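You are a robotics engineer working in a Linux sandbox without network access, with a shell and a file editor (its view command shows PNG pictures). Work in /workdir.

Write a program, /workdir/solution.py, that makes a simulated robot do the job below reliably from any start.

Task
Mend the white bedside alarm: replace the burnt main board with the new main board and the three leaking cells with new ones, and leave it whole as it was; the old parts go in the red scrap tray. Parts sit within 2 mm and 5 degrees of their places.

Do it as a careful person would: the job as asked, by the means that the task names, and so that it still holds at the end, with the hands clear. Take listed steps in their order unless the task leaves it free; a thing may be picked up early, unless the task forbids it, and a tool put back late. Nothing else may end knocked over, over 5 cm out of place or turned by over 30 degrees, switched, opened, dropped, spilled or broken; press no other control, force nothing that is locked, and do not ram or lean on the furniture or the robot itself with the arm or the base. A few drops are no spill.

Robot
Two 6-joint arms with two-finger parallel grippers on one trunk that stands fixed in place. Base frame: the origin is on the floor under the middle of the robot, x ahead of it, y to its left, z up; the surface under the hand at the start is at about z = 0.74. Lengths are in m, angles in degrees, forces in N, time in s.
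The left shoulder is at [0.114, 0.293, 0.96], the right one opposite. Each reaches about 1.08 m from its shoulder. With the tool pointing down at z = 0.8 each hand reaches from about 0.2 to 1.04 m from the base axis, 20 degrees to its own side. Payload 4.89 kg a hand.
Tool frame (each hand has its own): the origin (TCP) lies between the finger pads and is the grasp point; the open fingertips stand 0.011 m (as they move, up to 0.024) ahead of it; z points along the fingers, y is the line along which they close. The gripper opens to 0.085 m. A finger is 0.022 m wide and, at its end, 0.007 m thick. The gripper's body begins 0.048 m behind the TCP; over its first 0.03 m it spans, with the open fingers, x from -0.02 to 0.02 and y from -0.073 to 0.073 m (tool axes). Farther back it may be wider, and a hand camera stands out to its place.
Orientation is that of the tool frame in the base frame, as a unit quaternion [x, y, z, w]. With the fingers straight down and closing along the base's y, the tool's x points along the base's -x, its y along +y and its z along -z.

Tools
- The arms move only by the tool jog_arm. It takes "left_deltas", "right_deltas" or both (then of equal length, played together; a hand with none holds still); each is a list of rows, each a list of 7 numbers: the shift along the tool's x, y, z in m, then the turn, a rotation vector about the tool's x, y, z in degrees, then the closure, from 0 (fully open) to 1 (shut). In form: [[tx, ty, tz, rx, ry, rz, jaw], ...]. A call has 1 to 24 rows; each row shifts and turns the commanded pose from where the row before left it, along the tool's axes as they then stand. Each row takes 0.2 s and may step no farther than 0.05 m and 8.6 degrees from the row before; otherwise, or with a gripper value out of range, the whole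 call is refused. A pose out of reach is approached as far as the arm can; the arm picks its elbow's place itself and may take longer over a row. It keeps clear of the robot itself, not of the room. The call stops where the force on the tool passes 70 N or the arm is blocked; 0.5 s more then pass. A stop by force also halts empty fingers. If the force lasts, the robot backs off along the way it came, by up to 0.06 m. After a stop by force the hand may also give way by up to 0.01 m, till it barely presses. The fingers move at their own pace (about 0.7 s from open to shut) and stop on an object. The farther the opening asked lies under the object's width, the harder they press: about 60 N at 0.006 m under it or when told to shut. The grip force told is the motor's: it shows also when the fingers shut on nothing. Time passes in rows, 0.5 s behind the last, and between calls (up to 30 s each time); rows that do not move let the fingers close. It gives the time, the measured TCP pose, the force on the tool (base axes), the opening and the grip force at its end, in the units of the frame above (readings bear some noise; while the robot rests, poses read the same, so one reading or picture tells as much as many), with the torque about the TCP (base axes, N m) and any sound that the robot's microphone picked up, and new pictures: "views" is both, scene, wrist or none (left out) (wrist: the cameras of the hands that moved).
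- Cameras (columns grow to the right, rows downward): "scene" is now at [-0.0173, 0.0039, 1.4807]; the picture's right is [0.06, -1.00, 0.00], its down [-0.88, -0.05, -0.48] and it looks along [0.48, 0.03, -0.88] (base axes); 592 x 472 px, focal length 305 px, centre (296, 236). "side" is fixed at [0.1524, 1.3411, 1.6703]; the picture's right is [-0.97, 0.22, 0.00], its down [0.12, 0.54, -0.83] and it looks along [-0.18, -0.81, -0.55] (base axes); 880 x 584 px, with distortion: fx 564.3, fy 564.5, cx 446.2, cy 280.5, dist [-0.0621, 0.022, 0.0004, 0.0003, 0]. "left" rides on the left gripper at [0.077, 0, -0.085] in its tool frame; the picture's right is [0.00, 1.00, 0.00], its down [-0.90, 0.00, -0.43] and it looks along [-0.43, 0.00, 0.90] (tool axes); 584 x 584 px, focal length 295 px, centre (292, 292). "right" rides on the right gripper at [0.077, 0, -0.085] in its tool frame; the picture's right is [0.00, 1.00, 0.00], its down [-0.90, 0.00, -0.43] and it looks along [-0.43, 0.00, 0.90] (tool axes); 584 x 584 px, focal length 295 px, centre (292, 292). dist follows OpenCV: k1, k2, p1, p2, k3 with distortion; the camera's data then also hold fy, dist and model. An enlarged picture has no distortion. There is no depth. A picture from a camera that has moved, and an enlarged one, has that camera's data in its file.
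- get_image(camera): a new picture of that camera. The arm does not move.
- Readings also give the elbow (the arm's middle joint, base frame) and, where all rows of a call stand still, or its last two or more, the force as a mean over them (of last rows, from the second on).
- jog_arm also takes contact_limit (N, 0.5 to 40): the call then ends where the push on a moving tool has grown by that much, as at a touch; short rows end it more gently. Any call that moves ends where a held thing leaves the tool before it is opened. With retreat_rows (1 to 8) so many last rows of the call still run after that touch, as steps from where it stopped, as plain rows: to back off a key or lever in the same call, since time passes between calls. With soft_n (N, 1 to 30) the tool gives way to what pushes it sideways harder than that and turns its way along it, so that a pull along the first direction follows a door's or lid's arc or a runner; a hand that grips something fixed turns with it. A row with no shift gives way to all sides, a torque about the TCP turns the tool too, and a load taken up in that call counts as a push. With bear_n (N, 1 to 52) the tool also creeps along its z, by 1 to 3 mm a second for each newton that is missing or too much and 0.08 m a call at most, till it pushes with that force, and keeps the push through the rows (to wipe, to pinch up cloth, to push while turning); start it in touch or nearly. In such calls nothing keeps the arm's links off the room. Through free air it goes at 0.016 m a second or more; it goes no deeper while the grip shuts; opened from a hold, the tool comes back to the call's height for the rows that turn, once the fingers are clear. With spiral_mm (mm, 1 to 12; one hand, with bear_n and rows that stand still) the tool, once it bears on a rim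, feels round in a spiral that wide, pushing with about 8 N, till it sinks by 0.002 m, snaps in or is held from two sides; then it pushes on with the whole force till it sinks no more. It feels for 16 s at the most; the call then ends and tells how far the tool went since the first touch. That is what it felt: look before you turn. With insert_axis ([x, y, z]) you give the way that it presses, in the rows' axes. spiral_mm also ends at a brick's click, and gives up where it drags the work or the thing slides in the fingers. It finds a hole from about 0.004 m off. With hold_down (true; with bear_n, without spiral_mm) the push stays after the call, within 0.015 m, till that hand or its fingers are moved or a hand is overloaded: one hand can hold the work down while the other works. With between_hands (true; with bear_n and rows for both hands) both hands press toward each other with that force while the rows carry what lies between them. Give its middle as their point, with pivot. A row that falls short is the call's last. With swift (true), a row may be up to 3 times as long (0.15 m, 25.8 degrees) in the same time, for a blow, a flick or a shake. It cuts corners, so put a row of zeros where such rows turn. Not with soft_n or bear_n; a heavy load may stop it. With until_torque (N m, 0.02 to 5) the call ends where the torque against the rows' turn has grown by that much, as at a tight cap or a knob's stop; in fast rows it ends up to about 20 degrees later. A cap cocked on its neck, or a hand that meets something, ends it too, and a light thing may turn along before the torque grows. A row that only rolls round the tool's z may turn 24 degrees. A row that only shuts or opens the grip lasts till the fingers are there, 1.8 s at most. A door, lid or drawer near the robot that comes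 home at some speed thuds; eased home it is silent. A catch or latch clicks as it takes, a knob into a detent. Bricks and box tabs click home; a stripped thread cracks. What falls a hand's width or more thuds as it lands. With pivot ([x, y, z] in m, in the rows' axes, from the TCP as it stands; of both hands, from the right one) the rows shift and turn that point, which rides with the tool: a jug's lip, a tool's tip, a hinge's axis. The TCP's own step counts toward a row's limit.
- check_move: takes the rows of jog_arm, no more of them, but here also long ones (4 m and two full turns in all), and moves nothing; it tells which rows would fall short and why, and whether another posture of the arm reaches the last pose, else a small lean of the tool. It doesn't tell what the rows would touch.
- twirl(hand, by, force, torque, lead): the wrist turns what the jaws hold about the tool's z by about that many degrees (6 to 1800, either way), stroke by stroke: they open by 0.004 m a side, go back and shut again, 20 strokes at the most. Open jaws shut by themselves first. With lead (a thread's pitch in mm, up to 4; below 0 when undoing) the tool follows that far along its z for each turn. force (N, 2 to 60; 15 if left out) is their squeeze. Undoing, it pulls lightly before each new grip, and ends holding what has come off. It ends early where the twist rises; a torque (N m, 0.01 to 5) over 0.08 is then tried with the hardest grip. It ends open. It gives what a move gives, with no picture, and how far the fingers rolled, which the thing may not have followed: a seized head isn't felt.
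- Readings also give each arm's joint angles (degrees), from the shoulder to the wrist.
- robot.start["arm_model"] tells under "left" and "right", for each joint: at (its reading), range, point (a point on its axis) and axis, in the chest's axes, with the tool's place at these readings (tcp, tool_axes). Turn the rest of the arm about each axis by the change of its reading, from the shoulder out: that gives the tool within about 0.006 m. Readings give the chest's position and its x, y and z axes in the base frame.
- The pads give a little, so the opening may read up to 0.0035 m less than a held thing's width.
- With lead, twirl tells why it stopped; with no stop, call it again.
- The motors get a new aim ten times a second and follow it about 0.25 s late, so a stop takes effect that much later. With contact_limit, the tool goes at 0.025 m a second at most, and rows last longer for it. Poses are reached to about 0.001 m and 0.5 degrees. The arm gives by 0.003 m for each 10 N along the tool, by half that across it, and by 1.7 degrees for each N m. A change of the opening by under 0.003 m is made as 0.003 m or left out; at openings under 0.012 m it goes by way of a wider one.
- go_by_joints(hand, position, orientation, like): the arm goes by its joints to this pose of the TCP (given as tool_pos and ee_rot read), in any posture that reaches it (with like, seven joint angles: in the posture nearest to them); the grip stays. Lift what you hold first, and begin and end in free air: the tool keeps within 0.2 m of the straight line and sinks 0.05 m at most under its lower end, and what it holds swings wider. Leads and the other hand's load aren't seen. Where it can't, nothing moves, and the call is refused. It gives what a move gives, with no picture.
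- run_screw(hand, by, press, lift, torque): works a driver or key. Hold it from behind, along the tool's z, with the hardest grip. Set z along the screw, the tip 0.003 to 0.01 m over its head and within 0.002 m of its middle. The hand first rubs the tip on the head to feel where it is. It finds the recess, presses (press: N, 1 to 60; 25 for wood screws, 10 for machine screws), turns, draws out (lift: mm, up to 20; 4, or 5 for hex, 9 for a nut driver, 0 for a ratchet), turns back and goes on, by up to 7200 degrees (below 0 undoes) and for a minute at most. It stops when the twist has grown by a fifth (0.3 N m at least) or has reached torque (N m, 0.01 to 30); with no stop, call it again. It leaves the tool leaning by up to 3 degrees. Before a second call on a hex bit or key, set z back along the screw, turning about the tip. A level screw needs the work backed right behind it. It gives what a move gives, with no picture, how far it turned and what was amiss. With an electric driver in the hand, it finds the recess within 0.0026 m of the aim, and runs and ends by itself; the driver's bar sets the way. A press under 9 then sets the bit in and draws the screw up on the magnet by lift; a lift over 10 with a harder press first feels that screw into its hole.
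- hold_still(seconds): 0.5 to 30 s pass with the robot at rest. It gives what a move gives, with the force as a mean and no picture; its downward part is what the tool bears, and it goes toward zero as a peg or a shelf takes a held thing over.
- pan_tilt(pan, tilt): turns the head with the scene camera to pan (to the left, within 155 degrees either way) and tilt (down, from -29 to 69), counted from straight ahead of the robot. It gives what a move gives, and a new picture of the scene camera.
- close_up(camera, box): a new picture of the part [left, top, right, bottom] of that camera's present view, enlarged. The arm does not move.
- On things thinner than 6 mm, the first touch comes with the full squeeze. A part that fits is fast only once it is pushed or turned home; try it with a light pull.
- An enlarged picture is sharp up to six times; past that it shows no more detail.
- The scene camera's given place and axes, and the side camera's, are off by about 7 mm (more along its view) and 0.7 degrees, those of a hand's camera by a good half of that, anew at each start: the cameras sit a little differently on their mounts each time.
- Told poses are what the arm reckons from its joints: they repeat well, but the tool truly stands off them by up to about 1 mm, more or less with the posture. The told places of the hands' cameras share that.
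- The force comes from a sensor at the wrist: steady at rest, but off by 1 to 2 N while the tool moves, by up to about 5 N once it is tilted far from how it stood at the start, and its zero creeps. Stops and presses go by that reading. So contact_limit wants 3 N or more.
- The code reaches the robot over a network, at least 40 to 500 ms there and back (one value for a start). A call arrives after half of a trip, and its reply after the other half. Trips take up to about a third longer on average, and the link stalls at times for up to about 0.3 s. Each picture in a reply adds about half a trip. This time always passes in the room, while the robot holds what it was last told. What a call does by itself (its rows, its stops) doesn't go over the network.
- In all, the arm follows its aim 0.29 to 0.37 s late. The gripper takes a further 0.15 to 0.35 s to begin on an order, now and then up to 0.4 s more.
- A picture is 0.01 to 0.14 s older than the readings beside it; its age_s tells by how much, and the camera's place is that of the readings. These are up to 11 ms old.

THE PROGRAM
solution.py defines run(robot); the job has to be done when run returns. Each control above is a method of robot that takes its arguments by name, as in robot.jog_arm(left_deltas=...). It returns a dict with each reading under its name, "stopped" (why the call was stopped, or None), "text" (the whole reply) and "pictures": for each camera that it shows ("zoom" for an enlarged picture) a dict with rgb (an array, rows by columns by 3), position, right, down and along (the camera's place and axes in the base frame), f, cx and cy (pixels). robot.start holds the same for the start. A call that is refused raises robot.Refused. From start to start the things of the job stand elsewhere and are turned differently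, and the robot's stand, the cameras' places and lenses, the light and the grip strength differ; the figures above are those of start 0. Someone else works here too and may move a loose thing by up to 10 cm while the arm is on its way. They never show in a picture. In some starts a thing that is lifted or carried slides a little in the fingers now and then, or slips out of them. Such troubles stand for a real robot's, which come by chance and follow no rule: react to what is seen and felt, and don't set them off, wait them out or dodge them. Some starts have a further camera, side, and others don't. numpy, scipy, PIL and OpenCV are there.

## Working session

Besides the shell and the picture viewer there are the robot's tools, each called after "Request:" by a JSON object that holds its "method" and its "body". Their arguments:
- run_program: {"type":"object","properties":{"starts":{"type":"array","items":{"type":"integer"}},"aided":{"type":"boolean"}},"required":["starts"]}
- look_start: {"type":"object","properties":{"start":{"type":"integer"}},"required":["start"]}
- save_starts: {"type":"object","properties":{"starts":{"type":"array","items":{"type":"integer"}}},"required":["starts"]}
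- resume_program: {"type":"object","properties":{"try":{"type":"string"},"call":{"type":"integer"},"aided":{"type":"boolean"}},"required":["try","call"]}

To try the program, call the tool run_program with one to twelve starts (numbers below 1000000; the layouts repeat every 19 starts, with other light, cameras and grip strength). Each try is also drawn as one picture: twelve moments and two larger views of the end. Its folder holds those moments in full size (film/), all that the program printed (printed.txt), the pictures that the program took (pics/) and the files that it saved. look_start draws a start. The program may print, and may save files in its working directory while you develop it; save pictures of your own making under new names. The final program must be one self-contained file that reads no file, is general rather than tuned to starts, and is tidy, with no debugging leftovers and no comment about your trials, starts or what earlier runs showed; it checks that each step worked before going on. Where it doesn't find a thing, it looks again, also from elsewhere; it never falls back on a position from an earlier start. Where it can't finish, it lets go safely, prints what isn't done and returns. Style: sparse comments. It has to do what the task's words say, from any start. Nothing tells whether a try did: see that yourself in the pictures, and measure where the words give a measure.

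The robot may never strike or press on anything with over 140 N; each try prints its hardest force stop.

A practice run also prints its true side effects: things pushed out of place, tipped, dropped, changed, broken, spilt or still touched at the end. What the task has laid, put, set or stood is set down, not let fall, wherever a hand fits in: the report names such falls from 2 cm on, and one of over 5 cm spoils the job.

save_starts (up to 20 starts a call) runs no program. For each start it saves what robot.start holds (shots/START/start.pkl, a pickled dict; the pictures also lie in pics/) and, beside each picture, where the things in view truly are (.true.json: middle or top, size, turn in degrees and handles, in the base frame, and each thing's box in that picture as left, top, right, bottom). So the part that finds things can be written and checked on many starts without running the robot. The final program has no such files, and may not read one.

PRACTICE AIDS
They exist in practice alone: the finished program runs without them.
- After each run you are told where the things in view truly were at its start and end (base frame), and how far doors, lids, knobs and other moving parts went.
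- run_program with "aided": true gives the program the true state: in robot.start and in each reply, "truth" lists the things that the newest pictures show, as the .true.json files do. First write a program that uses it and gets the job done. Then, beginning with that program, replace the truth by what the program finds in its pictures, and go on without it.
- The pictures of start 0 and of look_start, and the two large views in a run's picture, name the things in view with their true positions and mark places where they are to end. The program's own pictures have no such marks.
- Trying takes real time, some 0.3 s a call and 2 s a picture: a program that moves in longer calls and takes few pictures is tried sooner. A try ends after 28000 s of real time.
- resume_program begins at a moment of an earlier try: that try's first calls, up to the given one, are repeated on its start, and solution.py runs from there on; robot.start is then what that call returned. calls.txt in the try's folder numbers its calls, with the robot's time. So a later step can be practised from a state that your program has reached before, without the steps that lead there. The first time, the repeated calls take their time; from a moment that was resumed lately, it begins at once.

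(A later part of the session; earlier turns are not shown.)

```bash
cd /workdir && sed -n 1,420p src/c_job.py
```

```text
# The job

class Grip:
    """A way to take a part: the tool's pose in the part's frame and the widths."""

    def __init__(self, pose, width, opening):
        self.pose, self.width, self.opening = pose, width, opening

    def intrusion(self, points):
        """How much of these points, in the part's frame, lies between or close by the fingers."""
        x, y, z = apply(inv(self.pose), points).T
        gaps = np.max([abs(x) - 0.011, abs(y) - self.opening / 2 - 0.0075, z - fingertip(self.width)], 0)
        return np.clip(1 - gaps / 0.002, 0, 2).sum()


class Part:
    """A thing on the table.

    seat: its pose in the clock; rest: height of its origin over what it lies on; carry: that
    height when it is carried; room: the half length and width that it and the fingers need.
    """

    def __init__(self, name, shape, grips=(), seat=None, rest=0.0, carry=0.036, room=(0.04, 0.04)):
        self.name, self.shape, self.grips, self.seat = name, shape, grips, seat
        self.rest, self.carry, self.room = rest, carry, room
        self.pose = self.width = None
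        self.loose = self.fitted = False
        self.shunned = []

    def outline(self, margin=0.0):
        box = self.shape.box + np.array([[-1], [1]]) * [margin, margin, 0]
        return apply(self.pose, lattice(*box.T))


def grips_across(z, width, opening, places):
    return [Grip(grip_at(x, 0, z, width), width, opening) for x in places]


def grips_lengthwise(places):
    return [Grip(grip_at(0, y, -0.004, 0.0445, yaw=90), 0.0445, 0.053) for y in places]


def leaning_grips(z, width, yaw):
    poses = [grip_at(0.006 * s, 0, z, width, lean=20 * s, along=0.011 * s) for s in (1, -1)]
    return [Grip(frame(yaw=yaw) @ pose, width, width + 0.007) for pose in poses]


CELL_GRIPS = (grips_across(-0.0043, 0.0105, 0.017, [0]) + grips_lengthwise([0.0075, -0.0075])
              + grips_across(-0.0043, 0.0105, 0.015, [0.016, -0.016, 0.026, -0.026])
              + leaning_grips(-0.0043, 0.0105, 0) + leaning_grips(-0.0043, 0.0445, 90)
              + grips_across(-0.0043, 0.0105, 0.015, [0.021, -0.021, 0.029, -0.029])
              + grips_lengthwise([0, 0.011, -0.011, 0.0135, -0.0135]))
BOARD_GRIPS = grips_across(-0.0035, 0.034, 0.043, [0, 0.01, -0.01])
# A board that lies flat is too thin to be taken by its edges.
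BUZZER_GRIPS = [Grip(BUZZER @ grip_at(x, 0, -0.0055, 0.012), 0.012, 0.019) for x in (-0.003, -0.007)]
LID_GRIPS = grips_across(0.004, 0.055, 0.07, [0, 0.02, -0.02])
SHELL_GRIPS = grips_across(0.0062, 0.07, WIDE, [0, 0.03, -0.03])
CLOCK_GRIPS = grips_across(0.004, 0.07, WIDE, [0.044, -0.044])

# While the left hand holds the grille end, the right one leans away from it.
CELL_PULL = Grip(frame(roll=-10) @ CELL_GRIPS[0].pose, 0.0105, 0.016)
BOARD_PULL = Grip(grip_at(0.003, 0, -0.002, 0.034, lean=12), 0.034, 0.042)
SHELL_PULL = Grip(grip_at(-0.052, 0, 0.005, 0.07, lean=24, along=0.011), 0.07, WIDE)
HOLD = grip_at(-0.053, 0, 0.013, 0.07, lean=-60)
# Case and shell are flush: only a corner of the fingertips can take the case alone, and the
# other corner then juts out under it. So the clock is lifted for that, and set down upright.
PINCH, UPRIGHT_PINCH = (grip_at(-0.0675, 0, 0.006, 0.07, lean=lean, along=0.011) for lean in (-55, -10))
PINCH_LIFT = 0.019
LEFT_HAND_ROOM = np.array([[[-0.135, -0.085], [-0.03, 0.085]], [[-0.205, -0.045], [-0.135, 0.045]]])
HOLD_FORCE, PULL_LIMIT, PUSH_LIMIT = 30, 50, 56

LYING = spread(0.01, 0.01, 0.01, 15, 15, 10)
LYING_CELL = spread(0.01, 0.01, 0.01, 0, 15, 10)
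SLIDE = 0.0022
AIMS = 0.001 * np.array([(0, 0), (0, 0), (0, 0), (1, 0), (-1, 0), (0, 1), (0, -1)])
TRAY_FLOOR, BOARD_STAND = 0.004, 0.008
BOARD_SPOTS, CELL_SPOTS = (0.046, 0.01, -0.02, -0.046), (-0.056, -0.03, -0.004, 0.022, 0.05)
WORK_AREA = 0.5, 0, 0.75
MOUNT_ERROR = spread(0.005, 0.005, 0.005, 0.6, 0.6, 0.6)
MATCH, CELL_MATCH, GOOD_FIT, SURE_FIT = 0.25, 0.33, 0.6, 0.7


class Repair:
    def __init__(self, robot):
        self.link = Link(robot)
        self.left = Hand(self.link, 'left', frame(0.42, 0.58, 1.05, 180) @ POINTING_DOWN)
        self.right = Hand(self.link, 'right', frame(0.42, -0.33, 1.05, 180) @ POINTING_DOWN)
        self.floor = 0.74 + MAT_THICKNESS
        self.clock = Part('clock', CLOSED_CLOCK, CLOCK_GRIPS, carry=0.005, room=(0.085, 0.055))
        self.tray = Part('scrap tray', TRAY)
        self.lid = Part('lid', LID, LID_GRIPS, LID_SEAT, carry=0.044, room=(0.05, 0.055))
        self.shell = Part('back shell', SHELL, SHELL_GRIPS, SHELL_SEAT, room=(0.09, 0.06))
        self.old_board = Part('burnt board', OLD_BOARD, BOARD_GRIPS, BOARD_SEAT, rest=0.002)
        self.new_board = Part('new board', NEW_BOARD, BOARD_GRIPS, BOARD_SEAT, rest=0.002)
        self.old_cells, self.new_cells = (
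            [Part(f'{age} cell {n}', shape, CELL_GRIPS, seat, Cylinder.RADIUS, 0.0495)
             for n, seat in enumerate(CELL_SEATS, 1)]
            for age, shape in (('old', OLD_CELL), ('new', NEW_CELL)))
        self.parts = [self.clock, self.tray, self.lid, self.shell, self.old_board,
                      self.new_board, *self.old_cells, *self.new_cells]
        for part in (self.lid, self.shell, self.old_board, *self.old_cells):
            part.fitted = True
        self.mat = self.scene = self.obstacles = None
        self.scene_mount = self.clock_moved = np.eye(4)
        self.lookalikes = []
        self.left_at_clock, self.left_zero, self.hold_needed = False, 0.0, True
        self.scrapped = {}

    # Moving about

    def travel(self, hand, goal):
        """Lifts the hand clear, then takes it straight to a pose."""
        if hand.part:
            short = self.carrying(hand, hand.pose @ hand.held)[2, 3] - hand.pose[2, 3]
        else:
            short = self.floor + 0.075 - hand.pose[2, 3]
        if short > 0.002:
            hand.move(raised(hand.pose, short), 0.015)
        hand.move(hand.arm.within_roll(goal))

    def over(self, goal):
        """The pose from which an empty hand looks at a grip and goes down to it."""
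        return at_height(goal, max(goal[2, 3] + 0.055, self.floor + 0.078))

    def carrying(self, hand, pose):
        """The hand's pose that has its part over this pose, at carrying height."""
        return at_height(pose, self.floor + hand.part.carry + hand.jut(pose)) @ inv(hand.held)

    def left_away(self):
        left = self.left
        if self.left_at_clock and left.push > self.left_zero:
            left.load(self.left_zero + 2)
        self.left_at_clock = False
        left.set_opening(WIDE)
        self.travel(left, left.rest)

    def right_aside(self):
        hand = self.right
        goal = frame(self.mat[0, 3], min(self.clock.pose[1, 3], self.mat[1, 3]) - 0.3,
                     self.floor + 0.13, heading(self.clock.pose))
        if hand.pose[1, 3] > goal[1, 3] + 0.02:
            self.travel(hand, self.carrying(hand, goal) if hand.part else goal @ POINTING_DOWN)

    def make_way_for(self, hand):
        if hand is self.right:
            self.left_away()
        elif self.right.part:
            self.right_aside()
        else:
            self.travel(self.right, self.right.rest)

    def can_grip(self, hand, pose, margin=0):
        return hand.arm.reaches(pose, margin) and hand.arm.reaches(self.over(pose), margin)

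    # Finding things

    def others(self, part):
        return [other for other in self.parts if other.loose and other is not part]

    def scene_views(self, centre, size):
        """Enlarged pictures of the head camera that cover a stretch of the table."""
        views, count = [], int(np.ceil(size[1] / 0.36))
        behind = [(self.mat, np.array([[-1, 0.22, -0.02], [1, 0.5, 0.5]]))]
        for n in range(count):
            ys = centre[1] + size[1] * (np.array([n, n + 1]) / count - 0.5)
            corners = lattice(centre[0] + np.array([-0.5, 0.5]) * size[0], ys, self.floor)
            picture = self.link.close_up('scene', self.scene.window(corners))
            views.append(View(picture, behind).remounted(self.scene_mount))
        cast = colour_cast(views, self.mat)
        for view in views:
            view.cast = cast
        return views

    def doubles(self, part):
        """Boxes around what is known to look like this part."""
        return self.lookalikes + [(self.clock.pose @ other.seat, 1.1 * other.shape.box)
                                  for other in self.parts if other.fitted and other.shape is part.shape]

    def match(self, part, views, guess, radius, heights):
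        """Takes the best match in these pictures as the part's pose, if it is good enough."""
        taken = [(other.pose, 1.1 * other.shape.box) for other in self.others(part)
                 if other.grips is part.grips or {other, part} == {self.clock, self.shell}]
        taken += [(self.tray.pose @ pose, 1.2 * other.shape.box) for other, pose in self.scrapped.items()
                  if other.shape is part.shape]
        views = [view.without(taken + self.doubles(part)) for view in views]
        turn = 90 if part in (self.clock, self.tray, self.lid) and part.loose else 180
        pose, score = max((search(part.shape, views, at_height(guess, self.floor + z), radius, turn)
                           for z in heights), key=lambda found: found[1])
        found = score > (CELL_MATCH if part.grips is CELL_GRIPS else MATCH)
        if found:
            part.pose, part.loose = pose, True
        return found

    def find_mat(self):
        guess = frame(0.5, 0.1, self.floor, -90)
        for pan, tilt in ((0, 58), (20, 50), (-20, 50)):
            picture = self.link.call('pan_tilt', pan=pan, tilt=tilt)['pictures']['scene']
            self.scene, self.scene_mount = View(picture), np.eye(4)
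            self.mat, score = max((search(MAT, [View(picture, cast=cast)], guess, 0.3, 60)
                                   for cast in LIKELY_CASTS), key=lambda found: found[1])
            if score > 0.15:
                return
        raise Trouble('the work mat is not to be seen')

    def balance_colours(self, hand):
        above = frame(*self.mat[:2, 3], self.floor + 0.25, 180) @ POINTING_DOWN
        self.travel(hand, hand.arm.within_reach(above))
        hand.cast = colour_cast([hand.photo()], self.mat)

    def survey(self):
        for hand in (self.right, self.left):
            self.travel(hand, hand.rest)
        self.find_mat()
        views = self.scene_views(self.mat[:2, 3], (0.48, 1.04))
        self.balance_colours(self.right)
        for part, z in ((self.clock, 0), (self.tray, 0), (self.new_board, BOARD_STAND),
                        *((cell, 0.003) for cell in self.new_cells)):
            if not self.match(part, views, self.mat, 0.5 if part in self.new_cells else 0.36, [z]):
                part.pose = self.mat
                self.find(self.right, part, 2)
        self.calibrate(self.right)
        seen = search(CLOSED_CLOCK, views, self.clock.pose, 0.05, 6)[0]
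        error = frame(*(self.clock.pose - seen)[:2, 3])
        self.scene_mount = inv(self.scene.pose) @ error @ self.scene.pose
        self.scene = self.scene.remounted(self.scene_mount)
        self.mat = at_height(error @ self.mat, self.floor)
        for part in self.others(self.clock):
            part.pose = error @ part.pose
        self.map_obstacles([view.remounted(self.scene_mount) for view in views])
        self.make_way_for(self.left)
        self.balance_colours(self.left)
        self.calibrate(self.left)
        self.left_away()

    def map_obstacles(self, views):
        """Notes what stands on the mat besides the clock and the tray; cells may hide their holders."""
        xs, ys = (self.mat[i, 3] + np.arange(-0.4, 0.4, 0.002) for i in (0, 1))
        points = raster(xs, ys, self.floor)[:, :, 0]
        covered = Plan(views, xs, ys, self.floor).obstacles() & (depth(self.mat, MAT.box, points) > 0.02)
        known = [(part.pose, part.shape.box + np.array([[-1], [1]]) * [0.02, 0.02, 0.003])
                 for part in (self.clock, self.tray, *self.new_cells)]
        covered &= np.any([view.without(known).shows(points) for view in views], 0)
        holders = [apply(cell.pose, patch(-0.018, 0.018, -0.009, 0.009)) for cell in self.new_cells]
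        self.obstacles = np.vstack([points[::2, ::2][covered[::2, ::2]], *holders])

    def find(self, hand, part, effort):
        """Looks for a part that is not where it was; the more effort, the farther off it begins."""
        levels = {self.clock: [0], self.tray: [0, -MAT_THICKNESS]}
        heights = part.rest + np.array(levels.get(part, [0, -MAT_THICKNESS, 0.01, 0.028]))
        last = levelled(part.pose)

        def seen_from(place, radius):
            if not hand.part:
                above = frame(*place[:2, 3], self.floor + 0.2, heading(hand.pose)) @ POINTING_DOWN
                self.travel(hand, hand.arm.within_reach(above))
            guess = frame(*place[:2, 3], 0, heading(last))
            return self.match(part, [hand.photo()], guess, radius, heights)

        if effort == 0 and self.match(part, [hand.photo()], last, 0.13, heights):
            return
        self.make_way_for(hand)
        if effort <= 1 and seen_from(last, 0.2):
            return
        if hand.part:
            self.right_aside()
        else:
            self.travel(hand, hand.rest)
        if effort <= 2:
            views = self.scene_views(self.mat[:2, 3], (0.48, 1.04))
            middle = frame(*self.mat[:3, 3], heading(last))
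            if (self.match(part, views, last, 0.15, heights)
                    or self.match(part, views, middle, 0.5, heights[:1])):
                return
        if not any(seen_from(self.mat @ frame(x, -0.03), 0.22) for x in (0.35, 0.1, -0.15)):
            raise Trouble(f'the {part.name} is not to be found')

    def spot(self, hand, part, least_share):
        """Measures a part that is near its last pose; gives the picture if it is there."""
        view = hand.photo(part.outline(0.014))
        if self.left_at_clock and hand is self.right:
            view = view.without(self.left.blinds())
        near, guesses = (0.015, 10), [levelled(part.pose)]
        if part.seat is not None:
            near = 0.018, 30
            if depth(self.clock.pose, CASE.box, part.pose[:3, 3]) > -0.01:
                view = view.without(self.doubles(part))
                heights = part.rest, part.seat[2, 3] - 0.001, part.seat[2, 3] + 0.004
                guesses = [at_height(guesses[0], self.floor + z) for z in heights]
        pose, score = max((search(part.shape, [view], guess, *near) for guess in guesses),
                          key=lambda found: found[1])
        found = score > MATCH
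        if part is self.clock:
            rims = ((0, 0), (0.0016, 0), (-0.0016, 0), (0, 0.0016), (0, -0.0016))
            guesses = [guess @ frame(*rim) for guess in (pose, part.pose) for rim in rims]
            pose, share = best_fit(part.shape, [view], guesses, LEVEL + spread(z=0.0005), reach=0.0012)
            pose, found = at_height(pose, self.floor), score > MATCH / 2 and share > least_share
        if not found:
            return None
        part.pose = pose
        return view

    def locate(self, hand, part, standpoint):
        """Looks at a part from a standpoint that goes with its pose, until the two agree."""
        effort = 0
        for _ in range(8):
            before = part.pose
            self.travel(hand, hand.arm.within_reach(standpoint(before)))
            view = self.spot(hand, part, SURE_FIT if effort < 3 else GOOD_FIT)
            if view is None:
                self.find(hand, part, effort)
                effort += 1
            elif apart(levelled(before), part.pose)[0] < 0.012 and apart(before, part.pose)[1] < 40:
                return view
        raise Trouble(f'the {part.name} cannot be made out')

    def calibrate(self, hand):
        """Feels the clock's height and works out from four pictures how the camera sits."""
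        clock = self.clock

        def standpoint(turn, x, y, height):
            upright = frame(*clock.pose[:2, 3], self.floor + height, 180)
            upright = upright @ frame(yaw=turn - hand.arm.roll(upright @ POINTING_DOWN))
            return hand.arm.within_reach(upright @ frame(-x, -y) @ POINTING_DOWN)

        for effort in range(4):
            self.travel(hand, standpoint(0, 0.03, 0, 0.2))
            if not self.match(clock, [hand.photo(clock.outline(0.04))], clock.pose, 0.04, [0]):
                self.find(hand, clock, effort)
                continue
            hand.set_opening(0.016)
            top = clock.pose @ LID_SEAT @ grip_at(0, 0, 0.015, 0.016)
            top = at_height(frame(*top[:2, 3], 0, heading(hand.pose)) @ POINTING_DOWN, top[2, 3])
            self.travel(hand, raised(top, 0.025))
            error = hand.lower(raised(top, -0.012)) - 0.012
            self.travel(hand, raised(top, 0.04))
            hand.set_opening(WIDE)
            if abs(error) > 0.01:
                continue
            if hand is self.right:
                self.floor += error
                clock.pose = at_height(clock.pose, self.floor)
            else:
                hand.bias -= error
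            views = []
            for stand in ((75, 0.03, 0, 0.14), (0, 0.05, -0.06, 0.22),
                          (0, 0.02, 0.05, 0.11), (-75, 0.03, 0, 0.14)):
                self.travel(hand, standpoint(*stand))
                views.append(hand.photo(clock.outline(0.015)))
            outline = Shape((0.15, 0.07, 0.041), [rectangle(0.15, 0.07, 0.026),
                                                  rectangle(0.075, 0.055, 0.041, 0.014)], ())
            pose, _, rough = fit(outline, views, clock.pose, LEVEL, MOUNT_ERROR, reach=0.012)
            views = [view.remounted(rough) for view in views]
            pose, share, fine = fit(CLOSED_CLOCK, views, pose, LEVEL, MOUNT_ERROR, reach=0.001)
            if share > 0.8:
                clock.pose, hand.mount = pose, hand.mount @ rough @ fine
                return
        raise Trouble(f'the {hand.name} camera cannot be calibrated')

    # Room on the mat

    def clutter(self, part, pose, room):
        """How much is in the way of a part at this pose; 1 or more if it cannot lie there."""
        ground = apply(pose, patch(-room[0], room[0], -room[1], room[1], step=0.007))
        taken = np.zeros(len(ground), bool)
        for other in self.others(part):
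            taken |= depth(other.pose, other.shape.box, ground) > -0.006
        covered = np.sum(depth(pose, np.array([[-1], [1]]) * room, self.obstacles) > 0)
        overhang = int(depth(self.mat, MAT.box, apply(pose, lattice(*part.shape.box.T))).min() < 0.004)
        return overhang + taken.any() + taken.mean() + min(covered / 6, 1) + covered / 500

    def free_place(self, hand, part, reserved=()):
        """A bare place on the mat, in the right hand's reach and out of the left hand's way."""
        kept = [(self.clock.pose, box) for box in LEFT_HAND_ROOM if self.hold_needed] + list(reserved)
        footprint = patch(*part.shape.box[:, 0], *part.shape.box[:, 1], step=0.01)
        yaws = [heading(self.clock.pose), *(heading(self.mat) + np.array([0, 25, -25, -55, -90]))]
        costs = []
        for x, y, _ in patch(-0.28, 0.28, -0.125, 0.125, step=0.018):
            for yaw in yaws:
                pose = frame(*apply(self.mat, [x, y, part.rest]), yaw)
                if any(apart(pose, place)[0] < 0.04 for place in part.shunned):
                    continue
                in_way = max([-0.02] + [depth(*room, apply(pose, footprint)).max() for room in kept])
                stretch = max(0, norm(pose[:2, 3] - self.right.arm.points[0, :2]) - 0.8)
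                cost = (20 * self.clutter(part, pose, part.room) + (50 * in_way + 1) ** 2 + 3 * stretch
                        + apart(pose, part.pose)[0] + 0.001 * abs(wrap(yaw - yaws[0])))
                costs.append((cost, pose))
        later = part.grips[0].pose
        now = inv(hand.held) if hand.part is part else later
        for _, pose in sorted(costs, key=lambda entry: entry[0]):
            if self.can_grip(hand, pose @ now, 4) and self.can_grip(self.right, pose @ later, 4):
                return pose
        raise Trouble(f'there is no place for the {part.name}')

    def reachable(self, pose, margin):
        """Whether the hands reach the clock at this pose, with a margin at the elbows."""
        cells = [pose @ seat @ CELL_GRIPS[0].pose for seat in CELL_SEATS[::2]]
        if not all(self.can_grip(self.right, grip, margin) for grip in cells):
            return False
        wrist = apply(inv(self.mat) @ pose @ HOLD, [0, 0, -0.3])
        return not self.hold_needed or (wrist[1] < 0.3 - 0.005 * margin and all(
            self.left.arm.reaches(pose @ grip, margin) for grip in (HOLD, PINCH)))

    def hemmed_in(self, pose):
        """How far things stand into the left hand's room if the clock lies at this pose."""
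        if not self.hold_needed:
            return 0.0
        ground = apply(pose, np.vstack([patch(*box.T.ravel(), step=0.01) for box in LEFT_HAND_ROOM]))
        return max(depth(other.pose, other.shape.box, ground).max() for other in self.others(self.clock))

    def make_room(self, margin=-2):
        """Turns or shifts the clock a little if a hand cannot get at it."""
        clock, start = self.clock, self.clock.pose
        if self.reachable(start, margin) and self.hemmed_in(start) < 0.012:
            return
        moves = lattice(np.arange(-4, 5) * 0.025, np.arange(-4, 5) * 0.025, np.arange(-6, 7) * 8.0)
        for x, y, turn in sorted(moves, key=lambda move: np.hypot(*move[:2]) + abs(move[2]) / 700):
            halfway, goal = (start @ frame(t * x, t * y, 0, t * turn) for t in (0.5, 1))
            if (self.clutter(clock, halfway, (0.07, 0.03)) < 1
```

```bash
cd /workdir && sed -n 420,991p src/c_job.py
```

```text
            if (self.clutter(clock, halfway, (0.07, 0.03)) < 1
                    and self.clutter(clock, goal, clock.room) < 1
                    and self.hemmed_in(goal) < 0.003 and self.reachable(goal, 4)):
                return self.move_clock(goal)
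        if not self.reachable(start, -2):
            raise Trouble('the hands have no room at the clock')

    def move_clock(self, pose):
        clock, start = self.clock, self.clock.pose
        in_reach = all(self.can_grip(self.right, at @ clock.grips[0].pose, 4) for at in (start, pose))
        hand = self.right if in_reach and not self.right.part else self.left
        self.transfer(hand, clock, lambda: pose)
        self.clock_moved = self.clock_moved @ inv(start) @ pose

    # Taking and putting

    def take(self, hand, part, pose, grip, slack):
        """Goes down to a grip and shuts the fingers; False if something is in the way."""
        goal = hand.arm.within_roll(pose)
        hand.set_opening(grip.opening)
        self.travel(hand, self.over(goal))
        gap = hand.lower(goal)
        if gap < slack:
            hand.settle(raised(goal, gap + 0.0007 if gap else 0))
            if hand.squeeze(grip.width):
                held = inv(hand.pose) @ part.pose
                held[1, 3] = inv(grip.pose)[1, 3]
                hand.part, hand.held, part.width, part.loose = part, held, grip.width, False
                self.link.heard = ''
                return True
            hand.set_opening(grip.opening)
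        self.travel(hand, self.over(goal))
        return False

    def fit_lying(self, shape, guess, views):
        """Fits a part that may lie high or aslant; if it is nearly flat, it is taken as flat."""
        sight = guess[:3, 3] - views[0].pose[:3, 3]
        free = LYING_CELL if isinstance(shape, Cylinder) else LYING
        guesses = [frame(*sight * rise / sight[2]) @ guess @ frame(pitch=pitch)
                   for rise in (0, -0.006, 0.006, -0.012, 0.012) for pitch in (0, -22, 22)]
        pose, share = best_fit(shape, views, guesses, free)
        flat, flat_share, _ = fit(shape, views, levelled(pose), LEVEL + spread(z=0.002), reach=0.001)
        if apart(pose, levelled(pose))[1] > (8 if flat_share > share - 0.05 else 3):
            return pose, share
        grounds = [-MAT_THICKNESS, 0] + [BOARD_STAND] * (shape is NEW_BOARD)
        for z in self.floor - shape.box[0, 2] + np.array(grounds):
            if abs(flat[2, 3] - z) < 0.003:
                flat = fit(shape, views, at_height(flat, z), LEVEL + spread(z=0.0002), reach=0.0015)[0]
        return flat, share

    def facing(self, hand, part):
        return hand.arm.within_reach(self.over(levelled(part.pose) @ part.grips[0].pose))

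    def measure_loose(self, hand, part, mind_seats):
        """The full pose of a loose part, from a picture from its side and one from its grip.
        Gives the seat in the clock that it has fallen into, if there is one."""
        def beside(pose, aside):
            pose = levelled(pose)
            inward = 1 if apply(inv(pose), WORK_AREA)[1] > 0 else -1
            return self.over(pose @ frame(-0.04, aside * inward) @ part.grips[0].pose)

        self.lookalikes = []
        for attempt in range(6):
            side = self.locate(hand, part, partial(beside, aside=0.045 - 0.02 * (attempt % 2)))
            if mind_seats and self.seat_under(part) is not None:
                return self.seat_under(part)
            self.travel(hand, self.facing(hand, part))
            views = [side, hand.photo(part.outline(0.014))]
            if part is self.clock:
                pose, share, _ = fit(part.shape, views, part.pose, reach=0.0012)
            else:
                pose, share = self.fit_lying(part.shape, part.pose, views)
            if part.shape is NEW_BOARD:
                turned = self.fit_lying(part.shape, part.pose @ frame(yaw=180), views)
                if turned[1] > share:
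                    pose, share = turned
            if part.shape is NEW_CELL and not shows_plus_signs(views, pose):
                turned = part.pose @ frame(Cylinder.MINUS + Cylinder.BAND, yaw=180)
                pose, share = self.fit_lying(part.shape, turned, views)
                if not shows_plus_signs(views, pose):
                    share = 0
            if share > GOOD_FIT:
                part.pose = pose
                return self.seat_under(part) if mind_seats else None
            if attempt % 2:
                self.lookalikes.append((part.pose, 1.1 * part.shape.box))
        raise Trouble(f'the {part.name} cannot be measured')

    def seat_under(self, part):
        seats = CELL_SEATS if part.grips is CELL_GRIPS else [BOARD_SEAT] * (part.grips is BOARD_GRIPS)
        for seat in seats:
            off = inv(self.clock.pose @ seat) @ part.pose
            if abs(off[0, 3]) < 0.012 and abs(off[1, 3]) < 0.006 and abs(off[1, 0]) < 0.35:
                return seat
        return None

    def look_around(self, hand, cell):
        """The points around a cell that its holders fill."""
        views = []
        for x, y in ((0, 0), (-0.05, 0.045), (-0.07, -0.045)):
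            above = self.over(levelled(cell.pose) @ frame(x, y) @ cell.grips[0].pose)
            self.travel(hand, hand.arm.within_reach(above))
            views.append(hand.photo(cell.outline(0.025)))
        return holders_around(views, cell.pose)

    def crowded(self, part, grip):
        """Whether the open fingers would come down on another part."""
        finger = patch(-0.012, 0.012, grip.opening / 2, grip.opening / 2 + 0.008, step=0.003)
        fingers = apply(part.pose @ grip.pose, np.vstack([finger, -finger]))
        return any(depth(other.pose, other.shape.box, fingers).max() > 0 for other in self.others(part)
                   if other is not self.tray)

    def in_tray(self, part):
        place = part.pose[:3, 3]
        return depth(self.tray.pose, TRAY.box, place) > 0.004 and place[2] < self.floor + 0.024

    def pick_up(self, hand, part):
        """Takes up a loose part; an old one that turns out to lie in the tray is left there."""
        tried, pulls = [], 0
        for _ in range(len(part.grips) + 4):
            self.make_way_for(hand)
            hand.set_opening(part.grips[0].opening)
            before = part.pose
            seat = self.measure_loose(hand, part, pulls < 2)
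            if seat is not None:
                pulls, part.loose, self.hold_needed = pulls + 1, False, True
                self.try_pull(part, seat, CELL_PULL if part.grips is CELL_GRIPS else BOARD_PULL)
                if hand.part:
                    return
                continue
            if part.shape in (OLD_CELL, OLD_BOARD) and self.in_tray(part):
                return
            pose, slack, grips, holders = part.pose, 0.0025, part.grips, np.zeros((0, 3))
            if grips is CELL_GRIPS:
                slope = abs(pose[2, 0])
                pose, slack = levelled(pose), slack + 0.008 * slope
                grips = [grip for grip in grips if slope < 0.12 or grip.width < 0.02]
                if tried:
                    holders = apply(inv(pose), self.look_around(hand, part))
            elif grips is BOARD_GRIPS and pose[2, 3] < self.floor + 0.005:
                grips = BUZZER_GRIPS
            in_reach = [grip for grip in grips if self.can_grip(hand, pose @ grip.pose, -1)]
            if hand is self.right and not in_reach:
                self.park(self.left, part)
                continue
            grips = in_reach or grips
            if apart(before, part.pose)[0] > 0.005 or all(grip in tried for grip in grips):
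                tried = []
            grip = min((g for g in grips if g not in tried),
                       key=lambda g: (self.crowded(part, g), g.intrusion(holders) // 5))
            tried.append(grip)
            if abs(wrap(heading(hand.pose) - heading(pose))) > 90:
                self.travel(hand, self.facing(hand, part))
            zero = hand.force
            if self.take(hand, part, pose @ grip.pose, grip, slack) and self.comes_free(hand, zero):
                self.travel(hand, self.carrying(hand, hand.pose @ hand.held))
                return
        raise Trouble(f'the {part.name} cannot be gripped')

    def comes_free(self, hand, zero):
        """Lifts a little, and lets go again if something fixed is pinched along with the part."""
        hand.shift(0.004)
        if norm(hand.force - zero) < 6:
            return True
        hand.shift(-0.004)
        hand.part.loose = True
        self.let_go(hand)
        return False

    def let_go(self, hand):
        part, hand.part = hand.part, None
        part.pose = hand.pose @ hand.held
        hand.set_opening(min(WIDE, part.width + 0.006))
        self.travel(hand, self.over(hand.pose))

    def set_down(self, hand, pose):
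        """Lowers the held part to a pose and lets go; False if it meets something early."""
        landing = min((pose @ frame(pitch=pitch) for pitch in (0, 7, -7, 14, -14)), key=hand.jut)
        part, above = hand.part, self.carrying(hand, landing)
        self.travel(hand, above)
        if hand.lower(raised(landing @ inv(hand.held), hand.jut(landing) - 0.012)) > 0.019:
            self.travel(hand, above)
            return False
        self.let_go(hand)
        part.pose, part.loose = pose, True
        return True

    def transfer(self, hand, part, place):
        """Brings a part to a place, picking it up again if it slips on the way."""
        for _ in range(6):
            try:
                if hand.part is not part:
                    self.pick_up(hand, part)
                if hand.part is not part:
                    return
                pose = place()
                if self.set_down(hand, pose):
                    return
                part.shunned.append(pose)
            except Slipped as slip:
                self.dropped(slip.hand, slip.part)
        raise Trouble(f'the {part.name} cannot be set down')

    def dropped(self, hand, part):
        part.pose, part.loose = at_height(levelled(part.pose), self.floor + part.rest), True
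        hand.set_opening(part.grips[0].opening)
        self.travel(hand, self.over(hand.pose))

    def park(self, hand, part, reserved=()):
        self.make_way_for(hand)
        self.transfer(hand, part, partial(self.free_place, hand, part, reserved))

    def scrap(self, part):
        if not self.right.part:
            self.look_into_tray()
        self.transfer(self.right, part, partial(self.tray_place, part))
        self.scrapped[part], part.loose = inv(self.tray.pose) @ part.pose, False

    def across_tray(self, pose):
        """The pose turned across the tray, with the hand's camera away from the left hand."""
        yaw = heading(pose) + 90
        return frame(*pose[:3, 3], yaw + 180 * round((heading(self.clock.pose) - yaw) / 180))

    def tray_place(self, part):
        """A free place on the tray's floor."""
        if apply(inv(self.clock.pose), self.tray.pose[:3, 3])[0] < 0.05:
            self.left_away()
        self.locate(self.right, self.tray,
                    lambda pose: self.carrying(self.right, self.across_tray(pose) @ frame(-0.03)))
        used = [*self.scrapped.values(), *(inv(self.tray.pose) @ pose for pose in part.shunned)]
        xs = BOARD_SPOTS if part is self.old_board else CELL_SPOTS
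        spots = [frame(x, y, TRAY_FLOOR + part.rest) for y in (0, 0.025, -0.025) for x in xs]
        spot = max(spots, key=lambda spot: min([0.02] + [apart(spot, other)[0] for other in used]))
        return self.across_tray(self.tray.pose @ spot)

    def look_into_tray(self):
        return self.locate(self.right, self.tray,
                           lambda pose: self.across_tray(pose) @ grip_at(-0.03, 0, 0.09, WIDE))

    def check_tray(self):
        """Looks that the old parts lie in the tray, and brings back those that do not."""
        for _ in range(3):
            view = self.look_into_tray()
            self.scrapped, missing = {}, []
            for part in (self.old_board, *self.old_cells):
                seen = self.match(part, [view], self.tray.pose, 0.08, [TRAY_FLOOR + part.rest])
                if seen and self.in_tray(part):
                    self.scrapped[part] = inv(self.tray.pose) @ part.pose
                else:
                    missing.append(part)
                part.loose = False
            if not missing:
                return
            for part in missing:
                self.find(self.right, part, 1)
                self.scrap(part)
        raise Trouble('not all old parts are seen in the tray')

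    # Taking apart

    def left_to_clock(self):
        """Brings the open left hand over the grille end and measures the clock from there."""
        for _ in range(4):
            self.left_away()
            self.make_room()
            self.right_aside()
            before = self.clock.pose
            self.locate(self.left, self.clock, lambda pose: pose @ raised(HOLD, 0.06))
            if apart(before, self.clock.pose)[0] < 0.02:
                self.left_zero = self.left.push
                return
        raise Trouble('the clock does not stay in its place')

    def hold_clock(self):
        left = self.left
        for _ in range(4):
            if self.left_at_clock:
                return
            self.left_to_clock()
            goal = self.clock.pose @ HOLD
            self.travel(left, self.over(goal))
            if left.lower(raised(goal, 0.001)) < 0.002:
                left.settle(goal)
                self.left_zero = left.push
                self.left_at_clock = left.squeeze(0.07)
        if not self.left_at_clock:
            raise Trouble('the left hand cannot hold the clock')

    def bear_down(self, force):
        """The left hand presses the clock onto the mat, so that a pull does not lift it."""
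        if self.left.push < self.left_zero + force:
            self.left.load(self.left_zero + force)

    def pull(self):
        """Pulls the gripped part up, harder and harder; tells whether it came out."""
        hand = self.right
        self.bear_down(HOLD_FORCE)
        zero, start = hand.push, hand.pose
        hand.play(raised(start, 0.009), 0.002)
        while 3 < zero - hand.push < PULL_LIMIT and apart(start, hand.pose)[0] < 0.022:
            self.bear_down(zero - hand.push + 8)
            hand.shift(0.003)
        if 'pop' in self.link.heard or (abs(hand.push - zero) < 3 and self.left.width > 0.066):
            return True
        hand.load(zero)
        hand.lower(start)
        return False

    def take_fitted(self, part, seat, grip):
        """The right hand grips a part in a seat, unless the left one had to leave meanwhile."""
        hand, clock, before = self.right, self.clock, self.clock.pose
        hand.set_opening(grip.opening)
        self.locate(hand, clock, lambda pose: self.over(pose @ seat @ grip.pose))
        part.pose = clock.pose @ seat
        return (self.left_at_clock and apart(before, clock.pose)[0] < 0.007
                and self.take(hand, part, part.pose @ grip.pose, grip, 0.002))

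    def slipped_in_pull(self, part):
        self.dropped(self.right, part)
        part.fitted = part.fitted and 'pop' not in self.link.heard
        part.loose = not part.fitted

    def try_pull(self, part, seat, grip):
        """One attempt at taking a part out of a seat while the left hand holds the clock."""
        hand = self.right
        self.hold_clock()
        self.bear_down(HOLD_FORCE)
        if self.take_fitted(part, seat, grip):
            try:
                if self.pull():
                    part.fitted = False
                    return self.travel(hand, self.carrying(hand, hand.pose @ hand.held))
                self.let_go(hand)
            except Slipped:
                self.slipped_in_pull(part)
        part.loose = not part.fitted
        self.right_aside()
        self.left_away()

    def pull_out(self, part, grip):
        for _ in range(5):
            if part.fitted:
                self.try_pull(part, part.seat, grip)
        if part.fitted:
            raise Trouble(f'the {part.name} does not come out')

    def pull_apart(self, pinch, step):
        """Lifts the clock by its shell, pinches the case and pulls; tells whether they parted."""
        left, right = self.left, self.right
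        start = right.pose
        right.move(raised(start, PINCH_LIFT), 0.007)
        pinch = raised(pinch, right.pose[2, 3] - start[2, 3])
        left.move(pinch, 0.008)
        left.settle(pinch)
        if left.squeeze(0.07):
            zero = right.push
            right.play(raised(right.pose, 0.029), step)
            if 'pop' in self.link.heard or (abs(right.push - zero) < 3 and left.width > 0.066):
                return True
            right.load(zero)
        left.set_opening(WIDE)
        left.move(pinch @ frame(z=-0.025))
        right.lower(raised(start, -0.003))
        self.let_go(right)
        return False

    def part_shell(self, step):
        """One attempt at taking the shell off the case."""
        left, shell = self.left, self.shell
        self.left_to_clock()
        seen = self.clock.pose
        self.travel(left, raised(seen @ PINCH, PINCH_LIFT) @ frame(z=-0.025))
        self.left_at_clock = True
        try:
            if self.take_fitted(shell, shell.seat, SHELL_PULL):
                shell.fitted = not self.pull_apart(seen @ PINCH, step)
            self.right_aside()
        except Slipped:
            self.slipped_in_pull(shell)
            self.right_aside()
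        if left.opening < WIDE and left.width > 0.066:
            left.move(raised(seen @ UPRIGHT_PINCH, 0.008))
            left.lower(seen @ UPRIGHT_PINCH)
        self.left_at_clock = False
        self.left_away()

    def take_off_lid(self):
        self.make_room(1)
        self.shell.pose = self.clock.pose
        for_shell = self.free_place(self.right, self.shell), np.array([[-1], [1]]) * self.shell.room
        self.pull_out(self.lid, LID_GRIPS[0])
        self.clock.shape = OPEN_BAY
        self.park(self.right, self.lid, [for_shell])

    def scrap_cell(self, cell):
        self.pull_out(cell, CELL_PULL)
        self.scrap(cell)

    def take_off_shell(self):
        for step in (0.01, 0.01, 0.03, 0.03, 0.03):
            if self.shell.fitted:
                self.part_shell(step)
        if self.shell.fitted:
            raise Trouble('the back shell does not come off')
        self.clock.shape = CASE
        self.park(self.right, self.shell)

    def scrap_board(self):
        self.pull_out(self.old_board, BOARD_PULL)
        self.hold_needed = False
        self.scrap(self.old_board)

    # Putting together

    def held_squarely(self):
        """Whether the right hand has its part the way that it is put in."""
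        hand, part = self.right, self.right.part
        distance, angle = apart(inv(hand.held), part.grips[0].pose)
        return distance < (0.003 if part.shape is NEW_CELL else 0.035) and angle < 3.5

    def sunk_in_fingers(self):
        """How far the held part has slid down; without limit if it is not seen where it should be."""
        hand, part = self.right, self.right.part
        part.pose = hand.pose @ hand.held
        view = hand.photo(part.outline(0.008))
        view.blinds.pop()
        sunk, share = fit_in_fingers(part.shape, view, part.pose)
        return sunk if share > 0.4 and hand.width > part.width - 0.0015 else np.inf

    def press(self, zero, force, lowest):
        """Presses down until something snaps in; tells whether it did."""
        hand = self.right
        while 'snap' not in self.link.heard and hand.push - zero < force and hand.pose[2, 3] > lowest:
            hand.shift(-0.003)
        hand.load(zero)
        return 'snap' in self.link.heard

    def press_home(self, goal, lead, rim, force):
        """Sets the held part on its seat and presses till it snaps in."""
        hand = self.right
        hand.move(raised(goal, lead), 0.008)
        hand.settle(raised(goal, lead))
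        zero = hand.push
        self.link.heard = ''
        gap = hand.lower(at_height(hand.pose, goal[2, 3]))
        return gap <= rim and self.press(zero, force, goal[2, 3] - 0.003)

    def press_on_top(self, part):
        """Lets go of a part on its seat and presses it home with the shut fingers."""
        hand = self.right
        self.let_go(hand)
        part.pose = self.clock.pose @ part.seat
        top = part.pose @ grip_at(0, 0, 0.012, 0)
        hand.set_opening(0)
        self.travel(hand, self.over(top))
        zero = hand.push
        part.fitted = hand.lower(top) > 0 and self.press(zero, PUSH_LIMIT, top[2, 3])
        part.loose = not part.fitted
        self.travel(hand, self.over(top))

    def put_in(self, part, lead, rim, force, stand_off=np.eye(4)):
        """Fetches a part and fits it. It is clear of the seat at the height lead, and has
        missed if it touches above the height rim. From stand_off the clock can be seen."""
        hand, clock, seat = self.right, self.clock, part.seat
        misses = slides = 0
        for _ in range(10):
            if part.fitted:
                return
            try:
                if hand.part is not part:
                    self.pick_up(hand, part)
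                self.make_way_for(hand)
                if not self.held_squarely():
                    part.shunned.append(part.pose)
                    self.park(hand, part)
                    continue
                self.locate(hand, clock, lambda pose: self.carrying(hand, pose @ stand_off @ seat))
                if not self.reachable(clock.pose, -2):
                    self.make_room()
                    continue
                self.travel(hand, self.carrying(hand, clock.pose @ seat))
                sunk = self.sunk_in_fingers()
                if sunk > SLIDE and slides < 2:
                    slides += 1
                    self.park(hand, part)
                    continue
                goal = clock.pose @ frame(*AIMS[misses % len(AIMS)]) @ seat @ inv(hand.held)
                early, push = np.clip(sunk, 0, 0.003), min(PUSH_LIMIT, force + 6 * misses)
                part.fitted = self.press_home(goal, lead + early, rim + early, push)
                misses += 1
                if part.fitted:
                    self.let_go(hand)
                elif part in (self.shell, self.lid) and hand.pose[2, 3] < goal[2, 3] - 0.002:
                    self.press_on_top(part)
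                elif part.shape is NEW_CELL and hand.pose[2, 3] < goal[2, 3] + rim + early:
                    self.let_go(hand)  # It may be wedged in the clips, and would lift the clock.
                elif misses % 2 == 0:
                    self.park(hand, part)
            except Slipped as slip:
                self.dropped(slip.hand, slip.part)
                if 'snap' in self.link.heard:
                    part.fitted, part.loose = True, False
        if not part.fitted:
            raise Trouble(f'the {part.name} does not go in')

    def fit_board(self):
        self.put_in(self.new_board, 0.009, 0.006, 25)

    def fit_shell(self):
        self.put_in(self.shell, 0.009, 0.0035, 50, frame(y=-0.087))
        self.clock.shape = OPEN_BAY

    def fit_cell(self, cell):
        self.put_in(cell, 0.012, 0.0072, 20)

    def fit_lid(self):
        self.put_in(self.lid, 0.015, 0.006, 45, frame(y=-0.06))
        self.clock.shape = CLOSED_CLOCK

    def finish(self):
        """Looks that the clock is whole, and puts it back if it had to be moved."""
        clock = self.clock
        self.locate(self.right, clock, lambda pose: pose @ grip_at(-0.02, 0, 0.1, WIDE))
        home = clock.pose @ inv(self.clock_moved)
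        moved = not np.allclose(self.clock_moved, np.eye(4))
        if moved and self.clutter(clock, home, clock.shape.box[1, :2]) < 1:
            self.move_clock(home)

    def steps(self):
        return ([('find the parts', self.survey), ('take off the lid', self.take_off_lid)]
                + [(f'scrap {cell.name}', partial(self.scrap_cell, cell)) for cell in self.old_cells]
                + [('take off the back shell', self.take_off_shell),
                   ('scrap the burnt board', self.scrap_board),
                   ('fit the new board', self.fit_board), ('fit the back shell', self.fit_shell)]
                + [(f'fit {cell.name}', partial(self.fit_cell, cell)) for cell in self.new_cells]
                + [('fit the lid', self.fit_lid), ('check the clock', self.finish),
                   ('check the tray', self.check_tray)])

    def withdraw(self):
        """Sets down what is held and takes both hands clear."""
        def park(hand):
            if hand.part and hand.part is not self.clock:
                self.park(hand, hand.part)

        def put_down(hand):
            if hand.part:
                hand.lower(at_height(hand.pose, self.floor))
                self.let_go(hand)

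        hands = self.left, self.right
        actions = [partial(action, hand) for hand in hands for action in (park, put_down)]
        for action in (*actions, self.left_away, partial(self.travel, self.right, self.right.rest)):
            try:
                action()
            except Trouble as trouble:
                print('While withdrawing:', trouble)


def run(robot):
    repair = Repair(robot)
    steps, setbacks = repair.steps(), 0
    while steps and setbacks < 3:
        name, step = steps[0]
        try:
            step()
            steps, setbacks = steps[1:], 0
        except (Trouble, ValueError) as trouble:
            print(f'Trouble in the step "{name}": {trouble}.')
            setbacks += 1
            repair.withdraw()
    repair.withdraw()
    print('Not done: ' + ', '.join(name for name, _ in steps) if steps else 'The clock is mended.')
```

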